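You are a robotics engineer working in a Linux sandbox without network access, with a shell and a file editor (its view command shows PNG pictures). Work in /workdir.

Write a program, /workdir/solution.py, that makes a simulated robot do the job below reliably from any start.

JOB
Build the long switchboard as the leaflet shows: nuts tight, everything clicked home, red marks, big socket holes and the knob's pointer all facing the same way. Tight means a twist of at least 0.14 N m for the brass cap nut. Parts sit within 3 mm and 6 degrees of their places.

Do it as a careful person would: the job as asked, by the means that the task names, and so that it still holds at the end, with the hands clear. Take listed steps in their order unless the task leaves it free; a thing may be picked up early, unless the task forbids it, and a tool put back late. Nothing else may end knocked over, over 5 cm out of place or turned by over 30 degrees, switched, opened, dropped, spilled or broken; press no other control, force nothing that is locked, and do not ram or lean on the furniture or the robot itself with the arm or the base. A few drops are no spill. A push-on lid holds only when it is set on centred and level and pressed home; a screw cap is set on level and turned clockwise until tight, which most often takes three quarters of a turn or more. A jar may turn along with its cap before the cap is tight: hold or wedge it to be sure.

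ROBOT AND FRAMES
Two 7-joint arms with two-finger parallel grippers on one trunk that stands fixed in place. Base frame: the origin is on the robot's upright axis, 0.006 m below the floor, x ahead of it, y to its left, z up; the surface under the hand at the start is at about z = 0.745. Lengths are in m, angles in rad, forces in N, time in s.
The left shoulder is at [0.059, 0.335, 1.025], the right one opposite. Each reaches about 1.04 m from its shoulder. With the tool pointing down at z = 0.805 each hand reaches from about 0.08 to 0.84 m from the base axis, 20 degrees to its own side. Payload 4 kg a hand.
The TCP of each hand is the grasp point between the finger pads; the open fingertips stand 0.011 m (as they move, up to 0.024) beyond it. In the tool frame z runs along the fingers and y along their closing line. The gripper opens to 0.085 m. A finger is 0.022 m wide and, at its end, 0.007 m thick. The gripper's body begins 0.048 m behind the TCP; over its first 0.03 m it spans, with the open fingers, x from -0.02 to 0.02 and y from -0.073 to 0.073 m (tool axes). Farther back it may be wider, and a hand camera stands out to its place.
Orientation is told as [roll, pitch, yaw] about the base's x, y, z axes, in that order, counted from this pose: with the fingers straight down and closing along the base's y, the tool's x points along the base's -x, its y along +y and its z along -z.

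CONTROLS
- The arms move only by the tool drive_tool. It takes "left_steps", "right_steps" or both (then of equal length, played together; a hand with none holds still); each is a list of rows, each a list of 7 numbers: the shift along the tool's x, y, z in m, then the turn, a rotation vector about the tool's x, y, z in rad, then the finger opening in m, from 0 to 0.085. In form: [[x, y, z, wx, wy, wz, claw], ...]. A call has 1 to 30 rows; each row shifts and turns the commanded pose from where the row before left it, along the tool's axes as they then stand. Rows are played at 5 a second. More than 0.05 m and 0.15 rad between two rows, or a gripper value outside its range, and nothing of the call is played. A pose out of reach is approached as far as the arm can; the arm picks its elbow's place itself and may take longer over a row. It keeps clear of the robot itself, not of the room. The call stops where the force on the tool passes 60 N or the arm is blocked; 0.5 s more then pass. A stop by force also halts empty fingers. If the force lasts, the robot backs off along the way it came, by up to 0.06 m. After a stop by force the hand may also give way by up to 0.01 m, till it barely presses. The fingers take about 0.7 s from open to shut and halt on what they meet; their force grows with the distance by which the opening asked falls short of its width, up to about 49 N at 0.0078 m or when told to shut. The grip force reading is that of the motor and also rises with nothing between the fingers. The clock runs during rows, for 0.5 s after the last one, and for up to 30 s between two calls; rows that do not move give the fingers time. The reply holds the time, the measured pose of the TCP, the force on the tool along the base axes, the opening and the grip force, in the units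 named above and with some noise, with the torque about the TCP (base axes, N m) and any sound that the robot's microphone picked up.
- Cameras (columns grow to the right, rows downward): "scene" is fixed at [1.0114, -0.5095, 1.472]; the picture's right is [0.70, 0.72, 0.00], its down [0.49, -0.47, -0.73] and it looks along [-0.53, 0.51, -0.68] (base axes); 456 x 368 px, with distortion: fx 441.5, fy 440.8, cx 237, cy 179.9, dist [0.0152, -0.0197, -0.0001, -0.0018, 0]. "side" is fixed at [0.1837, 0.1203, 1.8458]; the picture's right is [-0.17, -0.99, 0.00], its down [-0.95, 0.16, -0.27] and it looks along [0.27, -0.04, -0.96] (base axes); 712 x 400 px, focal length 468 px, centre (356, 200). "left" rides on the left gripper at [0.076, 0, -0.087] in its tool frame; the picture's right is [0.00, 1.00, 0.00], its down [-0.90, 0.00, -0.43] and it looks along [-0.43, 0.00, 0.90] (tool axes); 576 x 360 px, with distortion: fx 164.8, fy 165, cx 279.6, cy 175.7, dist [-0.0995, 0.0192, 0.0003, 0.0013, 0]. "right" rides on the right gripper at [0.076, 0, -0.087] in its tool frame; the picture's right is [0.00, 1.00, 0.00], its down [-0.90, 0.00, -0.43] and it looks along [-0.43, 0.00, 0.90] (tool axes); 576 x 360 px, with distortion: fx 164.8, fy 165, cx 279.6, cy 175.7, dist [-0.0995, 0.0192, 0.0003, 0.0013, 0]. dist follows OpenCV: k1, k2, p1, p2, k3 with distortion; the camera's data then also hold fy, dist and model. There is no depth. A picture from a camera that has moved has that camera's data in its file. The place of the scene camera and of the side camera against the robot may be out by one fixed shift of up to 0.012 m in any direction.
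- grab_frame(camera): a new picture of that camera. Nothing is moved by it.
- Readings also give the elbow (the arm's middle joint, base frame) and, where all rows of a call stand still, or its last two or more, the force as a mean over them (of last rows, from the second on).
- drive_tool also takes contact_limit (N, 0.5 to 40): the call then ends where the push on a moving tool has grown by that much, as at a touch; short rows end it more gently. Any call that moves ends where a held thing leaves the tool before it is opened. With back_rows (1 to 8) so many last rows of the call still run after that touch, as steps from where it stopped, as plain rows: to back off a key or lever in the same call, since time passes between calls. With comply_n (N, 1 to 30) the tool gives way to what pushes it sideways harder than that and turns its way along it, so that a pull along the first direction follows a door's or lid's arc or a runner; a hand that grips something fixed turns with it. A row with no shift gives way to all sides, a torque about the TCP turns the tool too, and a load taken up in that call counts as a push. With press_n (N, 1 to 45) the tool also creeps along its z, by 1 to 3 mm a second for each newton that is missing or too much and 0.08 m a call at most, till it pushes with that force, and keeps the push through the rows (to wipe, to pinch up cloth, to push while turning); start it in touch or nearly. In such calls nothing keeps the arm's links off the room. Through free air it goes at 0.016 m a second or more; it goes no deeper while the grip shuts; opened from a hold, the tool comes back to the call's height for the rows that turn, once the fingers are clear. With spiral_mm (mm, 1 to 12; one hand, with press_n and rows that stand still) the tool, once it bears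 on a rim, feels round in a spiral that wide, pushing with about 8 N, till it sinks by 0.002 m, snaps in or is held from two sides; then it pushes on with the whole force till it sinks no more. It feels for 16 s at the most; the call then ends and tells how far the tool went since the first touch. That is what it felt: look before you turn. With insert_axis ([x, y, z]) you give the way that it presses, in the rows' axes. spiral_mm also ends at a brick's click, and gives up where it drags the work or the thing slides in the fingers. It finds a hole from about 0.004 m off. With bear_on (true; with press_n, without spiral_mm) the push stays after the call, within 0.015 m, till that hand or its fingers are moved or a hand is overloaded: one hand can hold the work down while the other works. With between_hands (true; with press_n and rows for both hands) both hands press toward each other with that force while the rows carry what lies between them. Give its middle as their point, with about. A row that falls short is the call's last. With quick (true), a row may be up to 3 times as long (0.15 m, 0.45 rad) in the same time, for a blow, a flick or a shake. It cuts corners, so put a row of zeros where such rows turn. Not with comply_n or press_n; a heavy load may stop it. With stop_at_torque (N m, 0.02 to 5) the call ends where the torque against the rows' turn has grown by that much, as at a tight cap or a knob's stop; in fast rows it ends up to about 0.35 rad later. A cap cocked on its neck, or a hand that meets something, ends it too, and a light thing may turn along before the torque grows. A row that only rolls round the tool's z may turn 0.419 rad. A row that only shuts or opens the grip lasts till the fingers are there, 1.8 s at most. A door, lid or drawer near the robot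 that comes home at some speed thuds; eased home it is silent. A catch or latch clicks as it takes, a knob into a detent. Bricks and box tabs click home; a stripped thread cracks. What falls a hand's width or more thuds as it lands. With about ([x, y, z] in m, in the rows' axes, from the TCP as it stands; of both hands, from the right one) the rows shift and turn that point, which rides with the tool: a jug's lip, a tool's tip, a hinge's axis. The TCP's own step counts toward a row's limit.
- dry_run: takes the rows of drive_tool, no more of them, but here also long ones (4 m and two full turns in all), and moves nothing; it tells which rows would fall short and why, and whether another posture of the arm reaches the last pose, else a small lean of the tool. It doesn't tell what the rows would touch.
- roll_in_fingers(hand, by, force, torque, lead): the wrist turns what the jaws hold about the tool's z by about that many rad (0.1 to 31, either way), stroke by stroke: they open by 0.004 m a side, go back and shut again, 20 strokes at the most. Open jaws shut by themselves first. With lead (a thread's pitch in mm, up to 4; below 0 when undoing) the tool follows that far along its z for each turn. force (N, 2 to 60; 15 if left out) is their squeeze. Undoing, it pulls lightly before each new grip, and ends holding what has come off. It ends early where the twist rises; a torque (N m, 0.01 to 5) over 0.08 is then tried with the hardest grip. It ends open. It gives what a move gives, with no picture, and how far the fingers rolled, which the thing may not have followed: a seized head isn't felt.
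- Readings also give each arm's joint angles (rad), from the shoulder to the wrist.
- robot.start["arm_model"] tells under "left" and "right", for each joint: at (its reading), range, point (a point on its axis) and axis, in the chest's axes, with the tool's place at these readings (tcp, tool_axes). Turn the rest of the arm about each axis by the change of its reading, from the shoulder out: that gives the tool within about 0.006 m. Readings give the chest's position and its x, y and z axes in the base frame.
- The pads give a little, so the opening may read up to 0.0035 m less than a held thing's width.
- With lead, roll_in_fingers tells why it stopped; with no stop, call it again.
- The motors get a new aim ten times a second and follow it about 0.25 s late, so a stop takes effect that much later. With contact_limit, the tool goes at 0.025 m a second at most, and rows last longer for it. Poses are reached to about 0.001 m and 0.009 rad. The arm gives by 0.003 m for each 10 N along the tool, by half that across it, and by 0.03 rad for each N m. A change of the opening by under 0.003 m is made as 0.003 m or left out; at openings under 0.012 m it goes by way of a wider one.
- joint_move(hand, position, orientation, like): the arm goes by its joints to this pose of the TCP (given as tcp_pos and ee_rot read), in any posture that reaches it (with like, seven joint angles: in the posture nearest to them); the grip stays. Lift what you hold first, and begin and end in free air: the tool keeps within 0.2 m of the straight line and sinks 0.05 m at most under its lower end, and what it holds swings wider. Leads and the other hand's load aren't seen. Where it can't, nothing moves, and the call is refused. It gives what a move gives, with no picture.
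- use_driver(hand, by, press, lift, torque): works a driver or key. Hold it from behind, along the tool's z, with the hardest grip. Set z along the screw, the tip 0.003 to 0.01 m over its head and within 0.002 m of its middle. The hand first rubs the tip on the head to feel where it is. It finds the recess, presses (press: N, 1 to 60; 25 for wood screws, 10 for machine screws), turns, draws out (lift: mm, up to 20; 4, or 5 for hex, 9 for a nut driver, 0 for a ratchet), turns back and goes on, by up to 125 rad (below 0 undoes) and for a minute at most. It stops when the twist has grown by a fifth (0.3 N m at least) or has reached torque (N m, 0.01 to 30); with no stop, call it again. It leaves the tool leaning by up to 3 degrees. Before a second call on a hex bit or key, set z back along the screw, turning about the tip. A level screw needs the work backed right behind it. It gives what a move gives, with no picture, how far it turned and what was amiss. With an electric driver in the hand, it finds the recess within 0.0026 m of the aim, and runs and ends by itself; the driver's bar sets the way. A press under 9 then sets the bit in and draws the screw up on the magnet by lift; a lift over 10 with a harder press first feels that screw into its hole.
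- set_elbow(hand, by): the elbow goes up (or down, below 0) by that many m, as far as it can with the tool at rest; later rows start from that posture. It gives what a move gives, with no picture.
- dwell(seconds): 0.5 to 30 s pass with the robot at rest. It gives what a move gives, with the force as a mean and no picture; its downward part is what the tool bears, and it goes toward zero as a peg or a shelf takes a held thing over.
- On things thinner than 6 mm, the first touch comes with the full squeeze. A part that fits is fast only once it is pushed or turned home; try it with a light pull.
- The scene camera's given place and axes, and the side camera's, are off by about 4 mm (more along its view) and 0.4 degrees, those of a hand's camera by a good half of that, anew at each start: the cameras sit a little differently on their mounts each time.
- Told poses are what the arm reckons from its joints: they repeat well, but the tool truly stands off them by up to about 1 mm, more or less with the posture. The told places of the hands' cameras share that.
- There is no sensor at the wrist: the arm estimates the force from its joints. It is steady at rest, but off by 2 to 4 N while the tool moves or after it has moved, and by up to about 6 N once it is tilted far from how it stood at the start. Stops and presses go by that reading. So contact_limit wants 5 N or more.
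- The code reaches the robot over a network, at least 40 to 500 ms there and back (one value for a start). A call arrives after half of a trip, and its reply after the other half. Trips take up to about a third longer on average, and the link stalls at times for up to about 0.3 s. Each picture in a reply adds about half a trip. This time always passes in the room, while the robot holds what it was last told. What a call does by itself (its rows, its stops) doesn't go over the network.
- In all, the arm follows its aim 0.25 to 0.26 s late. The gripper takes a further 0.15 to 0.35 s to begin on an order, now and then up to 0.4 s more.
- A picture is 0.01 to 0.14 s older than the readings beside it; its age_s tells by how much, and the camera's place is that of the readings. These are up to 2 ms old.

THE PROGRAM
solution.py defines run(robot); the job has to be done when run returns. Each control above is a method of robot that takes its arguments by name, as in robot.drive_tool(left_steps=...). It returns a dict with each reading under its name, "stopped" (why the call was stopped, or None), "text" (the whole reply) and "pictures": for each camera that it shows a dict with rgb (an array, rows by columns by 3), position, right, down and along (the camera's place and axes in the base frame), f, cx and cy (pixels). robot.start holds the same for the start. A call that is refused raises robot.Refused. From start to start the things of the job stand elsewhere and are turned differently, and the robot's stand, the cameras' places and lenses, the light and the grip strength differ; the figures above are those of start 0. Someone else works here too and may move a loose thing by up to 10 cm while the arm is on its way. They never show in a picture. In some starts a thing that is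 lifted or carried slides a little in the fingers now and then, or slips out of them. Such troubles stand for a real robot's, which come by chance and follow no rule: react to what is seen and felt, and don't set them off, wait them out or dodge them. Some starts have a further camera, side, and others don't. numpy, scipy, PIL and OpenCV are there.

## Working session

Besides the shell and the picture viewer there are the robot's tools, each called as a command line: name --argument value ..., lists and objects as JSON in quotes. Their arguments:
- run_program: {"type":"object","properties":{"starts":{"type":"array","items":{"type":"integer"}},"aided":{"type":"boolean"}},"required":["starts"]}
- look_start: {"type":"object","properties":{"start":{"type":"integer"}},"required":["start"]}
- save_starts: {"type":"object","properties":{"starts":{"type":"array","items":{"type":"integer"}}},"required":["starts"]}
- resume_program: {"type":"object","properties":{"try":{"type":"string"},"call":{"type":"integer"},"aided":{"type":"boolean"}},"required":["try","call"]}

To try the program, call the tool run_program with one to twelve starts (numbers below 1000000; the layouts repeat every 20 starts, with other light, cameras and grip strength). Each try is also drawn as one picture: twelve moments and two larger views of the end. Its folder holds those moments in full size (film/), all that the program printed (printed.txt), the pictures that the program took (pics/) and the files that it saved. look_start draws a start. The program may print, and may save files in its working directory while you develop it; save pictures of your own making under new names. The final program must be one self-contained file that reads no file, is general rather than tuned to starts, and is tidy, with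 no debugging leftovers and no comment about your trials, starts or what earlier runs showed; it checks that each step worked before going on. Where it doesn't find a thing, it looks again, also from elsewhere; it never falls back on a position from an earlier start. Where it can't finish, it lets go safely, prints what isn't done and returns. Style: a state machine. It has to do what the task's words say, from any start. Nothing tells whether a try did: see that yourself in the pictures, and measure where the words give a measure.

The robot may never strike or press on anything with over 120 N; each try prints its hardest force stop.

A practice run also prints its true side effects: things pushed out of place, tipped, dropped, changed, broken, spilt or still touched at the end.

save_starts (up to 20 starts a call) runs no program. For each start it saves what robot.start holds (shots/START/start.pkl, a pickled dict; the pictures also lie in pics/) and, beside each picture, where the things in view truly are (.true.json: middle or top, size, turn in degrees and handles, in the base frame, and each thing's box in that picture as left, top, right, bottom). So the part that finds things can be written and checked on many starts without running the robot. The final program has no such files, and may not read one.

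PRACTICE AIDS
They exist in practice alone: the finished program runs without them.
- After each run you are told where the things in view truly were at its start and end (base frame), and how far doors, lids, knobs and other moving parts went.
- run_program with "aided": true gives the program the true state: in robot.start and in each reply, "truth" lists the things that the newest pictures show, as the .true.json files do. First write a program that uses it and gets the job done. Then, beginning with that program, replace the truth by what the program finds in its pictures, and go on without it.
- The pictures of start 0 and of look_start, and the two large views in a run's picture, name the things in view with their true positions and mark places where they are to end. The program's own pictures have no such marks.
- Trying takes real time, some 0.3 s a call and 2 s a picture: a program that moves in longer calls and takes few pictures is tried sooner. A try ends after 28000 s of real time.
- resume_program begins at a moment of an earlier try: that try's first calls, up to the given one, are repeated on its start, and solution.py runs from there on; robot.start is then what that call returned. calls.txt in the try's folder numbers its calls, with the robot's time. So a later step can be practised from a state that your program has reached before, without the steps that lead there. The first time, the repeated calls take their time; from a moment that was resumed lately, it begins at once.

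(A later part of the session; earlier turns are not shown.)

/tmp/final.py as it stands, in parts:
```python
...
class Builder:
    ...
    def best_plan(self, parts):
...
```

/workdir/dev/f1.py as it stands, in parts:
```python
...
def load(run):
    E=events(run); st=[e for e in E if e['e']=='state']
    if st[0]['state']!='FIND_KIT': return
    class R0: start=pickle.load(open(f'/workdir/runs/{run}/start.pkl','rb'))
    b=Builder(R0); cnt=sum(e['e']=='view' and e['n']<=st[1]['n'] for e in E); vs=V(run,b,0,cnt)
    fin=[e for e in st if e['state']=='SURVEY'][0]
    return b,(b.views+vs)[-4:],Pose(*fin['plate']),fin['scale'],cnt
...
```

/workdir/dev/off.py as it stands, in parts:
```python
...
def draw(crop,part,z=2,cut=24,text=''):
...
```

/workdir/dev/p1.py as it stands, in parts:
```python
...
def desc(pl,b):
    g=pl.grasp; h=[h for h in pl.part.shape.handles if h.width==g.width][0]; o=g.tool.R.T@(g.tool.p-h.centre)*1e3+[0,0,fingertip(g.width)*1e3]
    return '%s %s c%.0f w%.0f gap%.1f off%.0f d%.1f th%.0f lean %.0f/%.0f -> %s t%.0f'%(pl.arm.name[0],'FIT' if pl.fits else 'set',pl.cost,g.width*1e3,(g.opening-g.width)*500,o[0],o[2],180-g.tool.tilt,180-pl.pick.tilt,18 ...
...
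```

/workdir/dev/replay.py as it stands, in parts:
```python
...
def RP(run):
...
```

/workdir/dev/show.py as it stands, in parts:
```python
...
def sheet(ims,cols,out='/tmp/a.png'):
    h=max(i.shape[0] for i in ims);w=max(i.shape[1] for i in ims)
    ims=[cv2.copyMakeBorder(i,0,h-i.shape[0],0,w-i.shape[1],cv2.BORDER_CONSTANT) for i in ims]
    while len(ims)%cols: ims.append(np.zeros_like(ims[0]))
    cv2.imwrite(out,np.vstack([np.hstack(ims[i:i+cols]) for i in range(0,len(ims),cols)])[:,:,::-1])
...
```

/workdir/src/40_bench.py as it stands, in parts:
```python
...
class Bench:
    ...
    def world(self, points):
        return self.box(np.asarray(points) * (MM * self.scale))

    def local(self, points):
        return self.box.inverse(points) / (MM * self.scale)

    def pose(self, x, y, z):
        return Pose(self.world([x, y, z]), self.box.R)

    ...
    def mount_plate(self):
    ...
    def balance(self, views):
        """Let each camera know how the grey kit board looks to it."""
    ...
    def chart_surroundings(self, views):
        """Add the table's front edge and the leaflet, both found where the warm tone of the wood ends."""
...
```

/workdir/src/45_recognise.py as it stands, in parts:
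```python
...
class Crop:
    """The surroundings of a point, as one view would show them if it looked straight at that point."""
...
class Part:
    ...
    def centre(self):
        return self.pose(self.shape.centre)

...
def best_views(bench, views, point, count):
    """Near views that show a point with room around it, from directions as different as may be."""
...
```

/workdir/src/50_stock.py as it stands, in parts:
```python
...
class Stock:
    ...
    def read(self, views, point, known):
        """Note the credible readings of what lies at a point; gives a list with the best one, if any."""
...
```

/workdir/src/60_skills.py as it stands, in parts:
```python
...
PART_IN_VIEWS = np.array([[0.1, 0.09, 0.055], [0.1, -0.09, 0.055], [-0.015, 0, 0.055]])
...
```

```bash
cd /workdir && grep -n -i "stop\|contact" runs/048_start249/calls.txt | sed -n 1,200p | cut -c1-200 | awk -F: '$1>480 && $1<700'; sed -n 500,505p runs/048_start249/calls.txt | cut -c1-300; cat src/60_skills.py
```

```text
500 1187.7 s drive_tool
501 1189.9 s drive_tool
502 1191.1 s drive_tool
503 1193.0 s drive_tool
504 1194.2 s drive_tool
505 1196.4 s drive_tool
# ---------------------------------------------------------------------------
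# What one arm can do
# ---------------------------------------------------------------------------

SHUT, ON_FLANGE_ENDS, BESIDE_CUTOUTS, BESIDE_FLANGES = 0.0, 0.036, 0.05, 0.061
SURELY_ENTERED, LOOSELY_SEATED = 4.5 * MM, 8.5 * MM
NUT_TORQUE, NUT_PITCH = 0.28, 0.8
FINGER_ROOM, TWISTING_DEPTH, TWISTING_SQUEEZE = 12 * MM, 7.5 * MM, 6 * MM

# A held part that stays so many mm above its seat has landed on the rim
ON_THE_RIM = dict(plate=9, nut=8, knob=8, carrier=9, switch=9.5, socket=9.5, holder=12, lamp=12, fan=12)

# Where a part lies in the tool frame in the three pictures that fix its pose
PART_IN_VIEWS = np.array([[0.1, 0.09, 0.055], [0.1, -0.09, 0.055], [-0.015, 0, 0.055]])


def parking_pose(arm):
    return arm.within_reach(Pose([0.4, 0.52 * arm.side, TABLE_HEIGHT + 0.22], pointing_down(180)))


def camera_over(arm, frame, point, heading, roll=0):
    """The reachable tool pose that brings the camera nearest to a point of the plate's or the box's frame."""
    R = frame.R @ pointing_down(heading + 90) @ spin(X, roll)
    return arm.within_reach(Pose(frame(point) - R @ CAMERA_ON_TOOL, R))


def viewpoints(arm, terrain, point, heading):
    """Poses near a heading from which the arm sees a point from three sides; they lean where it is far or very near."""
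    hinge, cloud = unit(np.cross(point - arm.shoulder, Z)), np.vstack(hand_clouds(WIDE_OPEN, WIDE_OPEN))
    choices = []
    for turned, lean in product(range(-90, 91, 30), range(-30, 31, 10)):
        R = spin(hinge, lean) @ pointing_down(heading + turned)
        ideal = [Pose(point - R @ offset, R) for offset in PART_IN_VIEWS]
        tools = [arm.within_reach(tool.shifted(Z * terrain.lift_needed(tool, cloud))) for tool in ideal]
        astray = sum(tool.gap(other)[0] for tool, other in zip(tools, ideal))
        wound = max(abs(arm.winding(tool.p, R)[1]) for tool in tools)
        choices.append((astray / 0.015 + abs(turned) / 30 + abs(lean) / 8 + 30 * ramp(wound, 2, 3), tools))
    return min(choices, key=lambda choice: choice[0])[1]


def fingertips_on(point, R, opening):
    """The pose with these axes in which the lowest part of the fingertips is around a point."""
    pads = hand_clouds(opening, opening)[0] @ R.T
    lowest = pads[pads[:, 2] < pads[:, 2].min() + 0.5 * MM].mean(0)
    return Pose(point - lowest + R[:, 1] * (lowest @ R[:, 1]), R)


def touching_axes(arm, spot):
    """The easiest tool axes for touching a spot of the plate with the fingers spread across it."""
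    pitches = np.arange(-30, 31, 5)
    axes = np.array([spot.R @ pointing_down(heading, pitch) for heading in (0, 180) for pitch in pitches])
    costs = arm.strain(Pose(spot.p - 0.02 * axes[..., 2], axes)) + np.abs(np.tile(pitches, 2)) / 3
    return axes[np.argmin(costs - axes[..., 0] @ arm.aim.R[:, 0])]


def centring_axes(arm, spot):
    """Tool axes for pressing on something round without spinning it.

    The tips bear with their corners, and the two corners lie along the arm's outward thrust.
    """
    axes = np.array([pointing_down(heading, pitch) for heading in range(0, 360, 10) for pitch in (-25, -12, 12, 25)])
    outward = unit((spot.p - arm.shoulder) * [1, 1, 0])
    return axes[np.argmin(arm.strain(Pose(spot.p - 0.02 * axes[..., 2], axes)) + 8 * np.abs(axes[..., 0] @ outward))]


def touch(arm, spot, opening, axes=touching_axes, above=0.014, below=0.004):
    """Feel down with the fingertips; tells how far above the spot they meet something."""
    level = fingertips_on(spot.p, axes(arm, spot), opening)
    arm.grip(opening)
    arm.go(level.shifted(Z * above))
    if not arm.feel(level.shifted(-Z * (below + 6 * GIVE_PER_NEWTON))):
        raise Astray("the fingertips met nothing")
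    return arm.pose.p[2] - level.p[2]


def rise(arm, by=0.015):
    arm.go(arm.aim.shifted(Z * by))


def height_over_seat(arm, seat, plate, opening):
    """How far a part stands above its seat, felt against the plate beside it."""
    part = touch(arm, seat, opening)
    rise(arm)
    beside = touch(arm, seat.shifted(-Z * plate.inverse(seat.p)[2]), BESIDE_FLANGES)
    rise(arm, 0.045)
    return part - beside


def take(arm, plan):
    """Close on the part from the hovering pose and ease it off its bed; gives its pose in the tool frame."""
    grasp = plan.grasp
    swing = fingertip(grasp.width) - fingertip(grasp.opening)
    deepest = backed_off(plan.pick, -swing - 1.5 * MM)
    arm.feel(deepest)
    short = max((deepest.p - arm.pose.p) @ deepest.R[:, 2], 0)
    trouble = short > 5.5 * MM and "the fingers met something on their way in"
    if not trouble:
        arm.go(backed_off(deepest, short + swing + 0.3 * MM), exact=False)
        arm.grip(SHUT)
        if abs(arm.width - grasp.width) > 3 * MM + max(grasp.opening - grasp.width - 10 * MM, 0):
            trouble = f"the fingers closed to {arm.width / MM:.0f} mm instead of {grasp.width / MM:.0f} mm"
        elif arm.feel(arm.aim.shifted(Z * 0.015), 5 * MM, 10.0):
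            trouble = "the part did not come free"
    if trouble:
        arm.grip(grasp.opening)
        arm.shunned.append(plan.pick)
        raise Setback(trouble)
    return grasp.tool.inverse.shifted(Z * (short - MM))


def let_go(arm, tool, opening):
    """Open the fingers and draw back, first centring them over a pose so that neither drags the part along."""
    arm.grip(opening)
    centred = tool.shifted(Z * (arm.pose.p[2] - tool.p[2]))
    if np.greater(arm.pose.gap(centred), AIM_TOLERANCE).any():
        arm.go(centred, exact=False)
    arm.go(backed_off(arm.aim), exact=False)


def put_down(arm, tool, opening):
    """Lower the held part from just above a pose until it bears, and let go."""
    arm.feel(tool.shifted(-Z * 2 * MM))
    let_go(arm, tool, opening)


def slide_in(arm, tool, on_the_rim):
    """Lower the held part into its seat, feeling round for the way in where it lands on the rim."""
    arm.feel(tool.shifted(Z * MM))
    for width, height in ((3, SURELY_ENTERED), (4, on_the_rim), (6, on_the_rim)):
        if arm.pose.p[2] - tool.p[2] > height:
            arm.press(9, spiral_mm=width)
            arm.ease(9)
    if arm.pose.p[2] - tool.p[2] > on_the_rim:
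        raise Setback("it did not enter its seat")


def press_home(arm, seat, opening, axes, slant):
    """Press a part that sits loosely in its seat with the fingertips; tells whether it clicked.

    The arm thrusts outward as it yields, so the push is slanted toward the shoulder.
    """
    if not -2.5 * MM < touch(arm, seat, opening, axes) < LOOSELY_SEATED:
        raise Astray("it is not in its seat")
    way, clicks = -Z - slant * unit((seat.p - arm.shoulder) * [1, 1, 0]), arm.rig.clicks
    for force in (25, 35, 45, 52):
        arm.press(force, way)
        if arm.rig.clicks > clicks:
            break
    arm.ease(force, way)
    rise(arm)
    return arm.rig.clicks > clicks


def twist(arm, seat, width, degrees):
    """Turn a mounted knob or nut, in a grip that slips at about twice the twist that a nut needs."""
    across = seat.inverse @ fingertips_on(seat.p - Z * TWISTING_DEPTH, touching_axes(arm, seat), width)
    first, last = (seat @ Pose(R=spin(Z, share * degrees)) @ across for share in (-0.5, 0.5))
    arm.go(first.shifted(Z * HOVER))
    arm.feel(first)
    arm.grip(width - TWISTING_SQUEEZE)
    if abs(arm.width - width) > 3 * MM:
        raise Setback("the fingers did not close on it")
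    arm.drive(arm.rows([last], swing=0.04) + arm.rest(2))
    arm.grip(width + FINGER_ROOM)
    rise(arm, HOVER)


def screw_tight(arm, seat, plate, width):
    """Roll a nut down its stud until the twist rises; as that reading is rough, turn on until the fingers slip."""
    if not -2 * MM < touch(arm, seat, SHUT) < LOOSELY_SEATED:
        raise Astray("it is not on its stud")
    rise(arm, 0.005)
    for _ in range(6):
        arm.grip(width + FINGER_ROOM)
        upright = pointing_down(np.degrees(heading_of(arm.pose.R)))
        arm.go(fingertips_on(seat.p - Z * TWISTING_DEPTH, upright, width))
        reply = arm.rig.call("roll_in_fingers", hand=arm.name, by=20.0, force=15.0, torque=NUT_TORQUE, lead=NUT_PITCH)
        arm.aim, arm.opening = arm.pose, arm.width
        if "shut on nothing" in str(reply["stopped"]):
            raise Astray("it fell off its stud")
        if "rose to the torque" in str(reply["stopped"]):
            break
    else:
        raise Setback("it did not get tight")
    arm.grip(width + FINGER_ROOM)
    rise(arm, HOVER)
    twist(arm, seat, width, -45)
    if height_over_seat(arm, seat, plate, SHUT) > 1.5 * MM:
        raise Setback("it jammed before it was down")
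```

```bash
cd /workdir/dev && cat > t8.py <<'EOF'
from replay import *
b,W,i=RP('048_start249'); print([(k,n,h[0]) for k,(n,h) in enumerate(zip(W.N,W.H)) if 330<n<640])
EOF
python t8.py
```

```text
[(52, 333, 'r'), (53, 354, 'l'), (54, 357, 'l'), (55, 361, 'l'), (56, 373, 'l'), (57, 391, 'l'), (58, 394, 'l'), (59, 397, 'l'), (60, 409, 'l'), (61, 429, 'l'), (62, 432, 'l'), (63, 435, 'l'), (64, 444, 'l'), (65, 446, 'l'), (66, 451, 'l'), (67, 454, 'l'), (68, 457, 'l'), (69, 466, 'l'), (70, 468, 'l'), (71, 473, 'l'), (72, 476, 'l'), (73, 478, 'l'), (74, 487, 'l'), (75, 490, 'l'), (76, 494, 'l'), (77, 497, 'l'), (78, 500, 'l'), (79, 516, 'l'), (80, 518, 'l'), (81, 522, 'l'), (82, 525, 'l'), (83, 530, 'l'), (84, 544, 'l'), (85, 561, 'l'), (86, 566, 'l'), (87, 569, 'l'), (88, 582, 'l'), (89, 598, 'l'), (90, 600, 'l'), (91, 604, 'l'), (92, 609, 'l'), (93, 610, 'r'), (94, 612, 'l'), (95, 613, 'r'), (96, 615, 'l'), (97, 616, 'r'), (98, 618, 'l'), (99, 619, 'r'), (100, 621, 'l'), (101, 622, 'r'), (102, 624, 'l'), (103, 625, 'r'), (104, 627, 'l'), (105, 628, 'r'), (106, 630, 'l'), (107, 631, 'r'), (108, 633, 'l'), (109, 634, 'r')]
```

```bash
cd /workdir/dev && cat > t8.py <<'EOF'
from replay import *
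b,W,i=RP('048_start249'); vs=W(i,18); b.bench.balance(vs); b.bench.chart_surroundings(vs); b.bench.mount_plate(); b.plate=b.bench.pose(0,0,3); b.jobs=b.jobs[7:]
ims=[]
for k in (61,66,71,76,81,85):
    vs=W(k,3); c=np.mean([v.tool(o) for v,o in zip(vs,PART_IN_VIEWS)],0); c[2]=0.75
    b.stock.finds=[]; b.stock.read(vs,c,[]); f=b.stock.finds[-1]; p=f.get('switch')
    print(k,b.bench.local(c).round(),p and (b.bench.local(p.centre).round(),round(p.pose.tilt),p.centre.round(3)),{k:int(q.score) for k,q in f.items()})
    try: print('    ',desc(b.best_plan([p]),b.bench))
    except Exception as e: print(e)
    ims+=[draw(Crop(b.bench,v,c),p,2,6,str(k)) for v in vs]
sheet(ims,6)
EOF
python t8.py
```

```text
61 [-442.   -8.  -42.] (array([-443.,   -8.,  -42.]), 0, array([0.4, 0.6, 0.8])) {'switch': 1502, 'lamp': 1161, 'holder': 1113, 'knob': 416}
     [-443.   -8.  -42.] t0 sc1502 l FIT c5 w55 gap2 off0 d4 th0 lean 0/0
66 [-442.   -8.  -42.] (array([-442.,   -7.,  -42.]), 0, array([0.4, 0.6, 0.8])) {'switch': 1474, 'lamp': 1093, 'holder': 1104, 'knob': 414}
     [-442.   -7.  -42.] t0 sc1475 l FIT c7 w55 gap2 off0 d4 th0 lean 0/0
71 [-442.   -7.  -42.] (array([-443.,   -8.,  -43.]), 0, array([0.4, 0.6, 0.8])) {'switch': 1462, 'lamp': 1106, 'holder': 1091, 'knob': 451}
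     [-443.   -8.  -43.] t0 sc1463 l FIT c5 w55 gap2 off0 d4 th0 lean 0/0
76 [-443.   -8.  -42.] (array([-443.,   -8.,  -42.]), 0, array([0.4, 0.6, 0.8])) {'switch': 1491, 'lamp': 1163, 'holder': 1113, 'knob': 422}
     [-443.   -8.  -42.] t0 sc1491 l FIT c5 w55 gap2 off0 d4 th0 lean 0/0
81 [-61. -94. -42.] (array([-61., -94., -31.]), 0, array([0.4, 0.2, 0.8])) {'switch': 1414, 'lamp': 977, 'holder': 1084, 'socket': 1047, 'fan': 691, 'knob': 449}
     [-61. -94. -31.] t0 sc1415 l FIT c1 w55 gap5 off0 d4 th0 lean 0/0
85 [-331.    0.  -42.] (array([-332.,    1.,  -28.]), 0, array([0.5, 0.4, 0.8])) {'switch': 1280, 'lamp': 926, 'holder': 934, 'socket': 733, 'knob': 418}
     [-332.    1.  -28.] t0 sc1280 l FIT c12 w55 gap5 off0 d2 th0 lean 0/0
```

View /tmp/a.png

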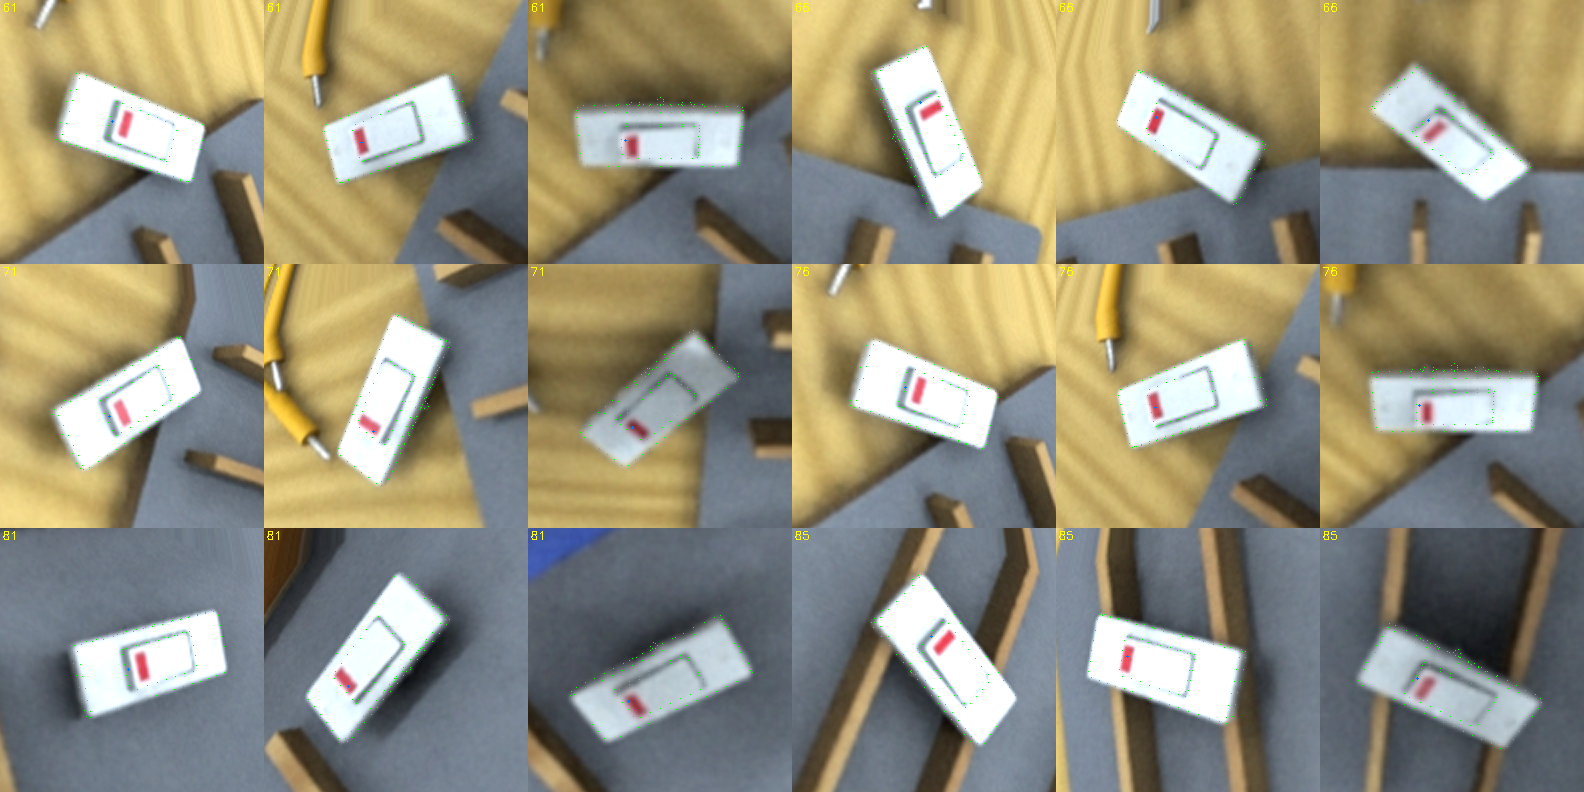

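```bash
cd /workdir/dev && cat > t9.py <<'EOF'
import pickle,sys,numpy as np
A=pickle.load(open(sys.argv[1],'rb')); L={}
for a in A: L.setdefault(int(a[0].split('start')[1])%20,[]).append(a)
f=lambda p:'%s%s t%.0f s%.0f'%(p[0],p[1][:2].round().astype(int),p[2],p[3])
for k in sorted(L):
    for run,miss,P,E in L[k]:
        odd=[p for p in P if sum(any(q[0]==p[0] and np.linalg.norm(q[1]-p[1])<8 for q in o[2]) for o in L[k])<=1]
        if miss or odd or E: print(k,run,'missing',miss,'odd',*map(f,odd),'| extra',*map(f,E))
EOF
python t9.py /tmp/t7.pkl
```

```text
0 042_start200 missing 0 odd holder[-456 -171] t0 s1610 | extra
0 048_start240 missing 0 odd | extra fan[ 485 -193] t0 s994
1 031_start61 missing 1 odd | extra holder[328 100] t58 s614
1 037_start81 missing 1 odd | extra holder[328 101] t58 s676
3 042_start203 missing 0 odd socket[231  -1] t180 s1895 | extra
7 048_start247 missing 0 odd lamp[-341 -151] t180 s1120 | extra
12 037_start72 missing 0 odd switch[-238 -208] t50 s643 | extra
```

```bash
cd /workdir/dev; cat > t10.py <<'EOF'
from replay import *
from multiprocessing import Pool
def one(run):
    b,W,i=RP(run); vs=W(i,18); b.bench.balance(vs); b.bench.chart_surroundings(vs); ims=[]
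    S=[k for k in range(i,len(W.H)) if W.H[k:k+18]==['left','right']*9 and W.N[k+1]-W.N[k]==1 and (k==i or W.N[k-1]-W.N[k-2]>1 )]
    for k in S:
        if k>i+18: b.bench.mount_plate()
        vs=W(k,18); c=b.bench.world([328,100,-40]); b.stock.finds=[]; b.stock.read(vs,c,[]); f=b.stock.finds[-1]; p=f.get('socket')
        print(run,W.N[k],{k:(int(q.score),round(q.pose.tilt)) for k,q in f.items()},p and b.bench.local(p.centre).round())
        ims+=[draw(Crop(b.bench,v,c),p,2,16,run[9:]) for v in best_views(b.bench,vs,c,4)]
    return ims
if __name__=='__main__': sheet(sum(Pool(2).map(one,['031_start61','037_start81','042_start201','048_start241']),[]),8)
EOF
python t10.py; cat ../src/45_recognise.py
```

```text
031_start61 60 {'switch': (645, 70), 'lamp': (623, 58), 'holder': (797, 57), 'socket': (751, 58), 'knob': (364, 138), 'carrier': (398, 155)} [327.  99. -38.]
042_start201 59 {'switch': (944, 60), 'lamp': (871, 132), 'holder': (1018, 56), 'socket': (1080, 57), 'fan': (892, 45), 'knob': (443, 137), 'carrier': (587, 160)} [326. 100. -38.]
042_start201 491 {} None
037_start81 64 {'switch': (601, 70), 'lamp': (568, 126), 'holder': (690, 57), 'knob': (320, 134), 'carrier': (412, 156)} None
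048_start241 64 {'switch': (770, 66), 'lamp': (713, 126), 'holder': (951, 57), 'socket': (935, 58), 'knob': (398, 134), 'carrier': (425, 157)} [327.  99. -38.]
048_start241 196 {'switch': (729, 65), 'lamp': (694, 138), 'holder': (719, 139), 'socket': (842, 65), 'knob': (400, 136), 'carrier': (433, 164)} [328.  97. -38.]
# ---------------------------------------------------------------------------
# Recognising the loose parts
# ---------------------------------------------------------------------------

CROP_SIZE, CROP_PITCH = 144, 0.7 * MM
EDGE_WORTH = 2.0
ANY_WAY = np.diag([MM, MM, MM, 0.06, 0.06, 0.06])
NO_TILTING = ANY_WAY[[0, 1, 2, 5]]


def axes_along(z, hint):
    x = unit(np.cross(hint, z))
    return np.column_stack([x, np.cross(z, x), z])


def attitudes(ups, step):
    """Rotations that turn each of these directions of a part upward, each with many turns about the upright."""
    return np.array([[spin(Z, degrees) @ axes_along(up, Y).T for degrees in range(0, 360, step)] for up in ups])


ANY_ATTITUDES = attitudes(spread_directions(80), 20)
REST_ATTITUDES = {kind: attitudes([spin(Y, tilt) @ Z for tilt in (*tilts, -tilts[1])], 10)
                  for kind, tilts in RESTS.items()}
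ROUND_ATTITUDES = np.array([spin(Z, degrees) @ spin(X, tilt) for tilt, step in
                            ((0, 360), (45, 45), (90, 20), (135, 45), (180, 360)) for degrees in range(0, 360, step)])


class Crop:
    """The surroundings of a point, as one view would show them if it looked straight at that point."""

    def __init__(self, bench, view, point, others=()):
        self.eye = Pose(view.eye.p, axes_along(unit(point - view.eye.p), view.eye.R[:, 1]))
        self.focal = np.float32(np.linalg.norm(point - view.eye.p) / CROP_PITCH)
        across, down = np.meshgrid(*[np.arange(CROP_SIZE) - CROP_SIZE / 2] * 2)
        rays = unit(np.dstack([across, down, 0 * down + self.focal])) @ self.eye.R.T
        pixels = view.project(self.eye.p + rays)
        self.rgb = sample(view.rgb, pixels)
        free = np.uint8(~bench.hides(self.eye.p, rays, point))
        for other in others:
            cv2.fillConvexPoly(free, self.silhouette(other), 0)
        valid = free * sample(view.unmasked(3), pixels)
        light, yellow, red = view.camera.tones(self.rgb)
        window = cv2.getStructuringElement(cv2.MORPH_ELLIPSE, (21, 21))
        spot = ramp(cv2.morphologyEx(light, cv2.MORPH_BLACKHAT, window), 0.03, 0.3)
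        blush = cv2.morphologyEx(cv2.GaussianBlur(red, (0, 0), 1), cv2.MORPH_TOPHAT, window)
        tint = 1.3 * blush / (cv2.dilate(blush, window) + 0.1)
        hoop = cv2.circle(np.zeros((15, 15), np.uint8), (7, 7), 7, 1)
        hole = ramp(cv2.erode(light, hoop) - cv2.erode(light, None), 0.03, 0.35)
        paints = [(sample(layer, pixels) / 100 - 1) * valid for layer in bench.evidence(view)]
        self.paints = np.vstack(paints + [(mark - 0.3) * valid for mark in (spot, tint, hole)]).astype(np.float32)
        self.blurred = cv2.GaussianBlur(self.paints, (0, 0), 3)
        slopes = [cv2.Scharr(tone, -1, 1, 0) + 1j * cv2.Scharr(tone, -1, 0, 1)
                  for tone in (np.exp(light / 2) * 2, yellow)]
        energy = cv2.GaussianBlur(sum(np.abs(slope) ** 2 for slope in slopes), (0, 0), 2.5)
        grain = sum(slope ** 2 for slope in slopes) / (energy + 1.0) / 2 * valid
        self.grain = np.dstack([grain.real, grain.imag]).astype(np.float32)

    def silhouette(self, part):
        corners = self.eye.inverse(part.corners)
        return hull(corners[:, :2] * self.focal / corners[:, 2:] + CROP_SIZE / 2)

    def gold_beyond(self, nut):
        """Over how many square mm the golden patch runs on outside a supposed nut, as that of a yellow plug does."""
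        golden = np.uint8(self.paints[BRASS * CROP_SIZE:][:CROP_SIZE] > 0.8)
        inside = cv2.fillConvexPoly(0 * golden, self.silhouette(nut), 1)
        labels, _ = ndimage.label(cv2.morphologyEx(golden, cv2.MORPH_OPEN, round_window(7)))
        joined = np.isin(labels, labels[inside > 0]) & (labels > 0)
        return np.sum(joined & (cv2.dilate(inside, round_window(9)) == 0)) * (CROP_PITCH / MM) ** 2

    def pixels(self, p, R, points):
        placed = (R.reshape(-1, 3) @ points).reshape(len(R), 3, -1) + p[..., None]
        zoom = self.focal / placed[:, 2]
        return [np.clip(placed[:, i] * zoom + CROP_SIZE / 2, 0, CROP_SIZE - 1) for i in (0, 1)]

    def score(self, samples, p, R, sharp):
        """How many square mm speak for each pose; p and R hold groups of poses that lie close together."""
        groups = p.shape[:2]
        layers = np.repeat(samples.looks(np.float32(R[:, 0, 2])), groups[1], 0)
        p, R = np.float32(self.eye.inverse(p)).reshape(-1, 3), np.float32(self.eye.R.T @ R).reshape(-1, 3, 3)
        toward = -np.einsum("hij,hi->hj", R, unit(p))
        line = np.argmax(toward[::groups[1]] @ SIGHT_LINES.T, 1)
        across, down = self.pixels(p, R, samples.points)
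        found = cv2.remap(self.paints if sharp else self.blurred, across, down + layers * CROP_SIZE, cv2.INTER_LINEAR)
        total = (found * np.minimum(toward @ samples.normals, 1)).reshape(*groups, -1) @ samples.areas[line, :, None]
        if sharp:
            grain = cv2.remap(self.grain, *self.pixels(p, R, samples.edge_points), cv2.INTER_LINEAR)
            a, b = R[:, 0] @ samples.tangents, R[:, 1] @ samples.tangents
            along = ((b * b - a * a) * grain[..., 0] - 2 * a * b * grain[..., 1]) / np.sqrt(a * a + b * b + 1e-3)
            total += EDGE_WORTH * along.reshape(*groups, -1) @ samples.lengths[line, :, None]
        return total[..., 0]


@dataclass(eq=False)
class Part:
    """A part as it was last seen."""
    shape: Shape
    pose: Pose
    score: float = 0.0

    @property
    def kind(self):
        return self.shape.kind

    @property
    def centre(self):
        return self.pose(self.shape.centre)

    @property
    def corners(self):
        return self.pose(self.shape.corners)


def best_views(bench, views, point, count):
    """Near views that show a point with room around it, from directions as different as may be."""
    around = point + np.vstack([ring(8) * 0.025, ring(4) * 0.008])
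    seen = [view.shows(view.project(around)) & ~bench.hides(view.eye.p, unit(around - view.eye.p), point)
            for view in views]
    sharpness = [unit(view.eye.inverse(point))[2] / np.linalg.norm(view.eye.p - point) for view in views]
    worth = np.mean(seen, 1) ** 3 * sharpness
    lines = unit([view.eye.p - point for view in views])
    chosen = []
    while len(chosen) < count and worth.max() > 0.7:
        chosen.append(views[worth.argmax()])
        worth *= ramp(np.linalg.norm(lines - lines[worth.argmax()], axis=1), 0, 0.5)
    return chosen


class Matcher:
    """Finds the pose of a shape that best explains some crops and lets it rest on the bench."""

    def __init__(self, bench, crops, shape):
        self.bench, self.crops, self.shape = bench, crops, shape

    def off_rest(self, R):
        """By how many degrees these attitudes are tilted beyond the nearest natural one."""
        beyond = np.degrees(np.arccos(np.clip(R[..., 2, 2:], -1, 1))) - RESTS[self.shape.kind]
        return np.take_along_axis(beyond, np.abs(beyond).argmin(-1)[..., None], -1)[..., 0]

    def doubt(self, p, R, sharp):
        """What speaks against poses whatever the pictures show."""
        frame = np.swapaxes(R @ self.shape.coarse.edge_points, -1, -2) + p[..., None, :]
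        askew = np.minimum(np.abs(self.off_rest(R)), 10) * (4 if self.shape.kind in ROUND else 2)
        return 30 * np.clip(self.bench.unrest(frame) - 2, 0, 12) + sharp * askew

    def rate(self, p, R, sharp):
        samples = self.shape.fine if sharp else self.shape.coarse
        return np.average([crop.score(samples, p, R, sharp) for crop in self.crops], 0,
                          [crop.focal ** -1.5 for crop in self.crops])

    def climb(self, p, R, strides, sharp, freedom=ANY_WAY):
        """Improve many poses of the shape's centre at once, in strides of so many mm; the best comes first."""
        count = len(freedom)
        probes = np.vstack([np.zeros(count), np.eye(count), -np.eye(count)])
        p, each = np.broadcast_to(p, (len(R), 3)), np.arange(len(R))
        for stride in strides:
            def trial(steps):
                steps = stride * steps @ freedom
                turns = turn(steps[..., 3:].reshape(-1, 3)).reshape(len(steps), -1, 3, 3)
                moved = p[:, None] + steps[..., :3], turns @ R[:, None]
                return *moved, self.rate(*moved, sharp) - self.doubt(*moved, sharp)

            scores = trial(probes[None])[2]
            here, ahead, behind = np.split(scores, [1, 1 + count], 1)
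            leap = (ahead - behind) / np.maximum(2 * (2 * here - ahead - behind), np.abs(ahead - behind) / 1.5 + 1e-6)
            moved_p, moved_R, scores = trial(np.stack([0 * leap, leap, leap / 2, probes[scores.argmax(1)]], 1))
            best = scores.argmax(1)
            p, R, scores = moved_p[each, best], moved_R[each, best], scores[each, best]
        order = np.argsort(-scores)
        return p[order], R[order], scores[order]

    def sweep(self, point, choices, count, freedom):
        """Climb from the best turn about the upright of each of the likeliest ways to lie."""
        R = choices.reshape(-1, 1, 3, 3)
        scores = self.rate(np.broadcast_to(point, R.shape[:3]), R, False).reshape(choices.shape[:2])
        ups = np.argsort(-scores.max(1))[:count]
        return self.climb(point, choices[ups, scores[ups].argmax(1)], (3, 3, 2), False, freedom)

    def rough(self, point):
        """The likeliest poses near a point, both askew and at rest on level ground, and the best score."""
        for _ in range(2):
            p, R, scores = self.sweep(point, ANY_ATTITUDES, 20, ANY_WAY)
            point = p[0]
        rest_p, rest_R, _ = self.sweep(point, REST_ATTITUDES[self.shape.kind], 4, NO_TILTING)
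        return np.vstack([p, rest_p]), np.vstack([R, rest_R]), scores[0]

    def exact(self, p, R):
        """The part that fits best, starting from rough poses and trying its look-alike sides too."""
        if self.shape.kind in ROUND:
            p, R = p[0], ROUND_ATTITUDES
        p, R, _ = self.climb(p, R, (1.5, 1), True, NO_TILTING)
        p, R, _ = self.climb(p[:10], R[:10], (1.5, 1.5, 1), True)
        if self.shape.kind == "knob":
            sides = [spin(Y, over) @ spin(Z, degrees) for over in (0, 180) for degrees in range(0, 360, 20)]
            p, R, _ = self.climb(p[0], R[0] @ sides, (1.5, 1), True)
        p, R, scores = self.climb(np.vstack([p[:2], p[:2]]), np.vstack([R[:2], R[:2] @ spin(Z, 180)]),
                                  (1, 0.7, 0.5, 0.5, 0.3), True)
        beyond = self.off_rest(R[0])
        R = spin(unit(np.cross(R[0, :, 2], Z)), beyond * (abs(beyond) < 4)) @ R[0]
        return Part(self.shape, Pose(p[0] - R @ self.shape.centre, R), float(scores[0]))


def along_pointer(views, knob):
    """A knob's pose turned the last few degrees, so that its y runs along the red line on its top."""
    xs, ys = np.meshgrid(np.linspace(-9, 9, 73), np.linspace(3.5, 11.5, 33))
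    strip, total, weights = knob.pose(np.dstack([xs, ys, 0 * xs]) * knob.shape.size), 0, 1
    for view in views:
        pixels, way = view.project(strip), view.eye.p - knob.pose.p
        if degrees_between(way, knob.pose.R[:, 2]) < 60 and view.shows(pixels).all():
            rgb = sample(np.float32(view.rgb), pixels)
            first = view.camera.tones(rgb)[2][:, 16:-16].mean(0).argmax()
            green = rgb[:, first:first + 33, 1]
            line = np.maximum(np.minimum(green[:, :1], green[:, -1:]) - green, 0.01) ** 1.5
            slope = np.polyfit(ys[:, 0], np.average(xs[:, :33], 1, line), 1, w=line.sum(1))[0]
            total, weights = total + np.clip(slope, -0.15, 0.15) / (way @ way) ** 2, weights + 1 / (way @ way) ** 2
    return knob.pose @ Pose(R=turn(-Z * total / weights))


def pointer_turn(views, knob):
    """By how many degrees an upright knob is turned beyond its pose, or None where its red line is not seen."""
    spokes = knob.pose(ring(120)[:, None] * np.linspace(4, 11, 15)[:, None] * knob.shape.size)
    redness = np.mean([view.camera.tones(sample(view.rgb, view.project(spokes)))[2] for view in views], (0, 2))
    if redness.max() - np.median(redness) < 0.08:
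        return None
    found = replace(knob, pose=knob.pose @ Pose(R=spin(Z, 3 * redness.argmax() - 90)))
    for _ in range(5):
        found.pose = along_pointer(views, found)
    return float(np.degrees(turn_vector(knob.pose.R.T @ found.pose.R)[2]))
```

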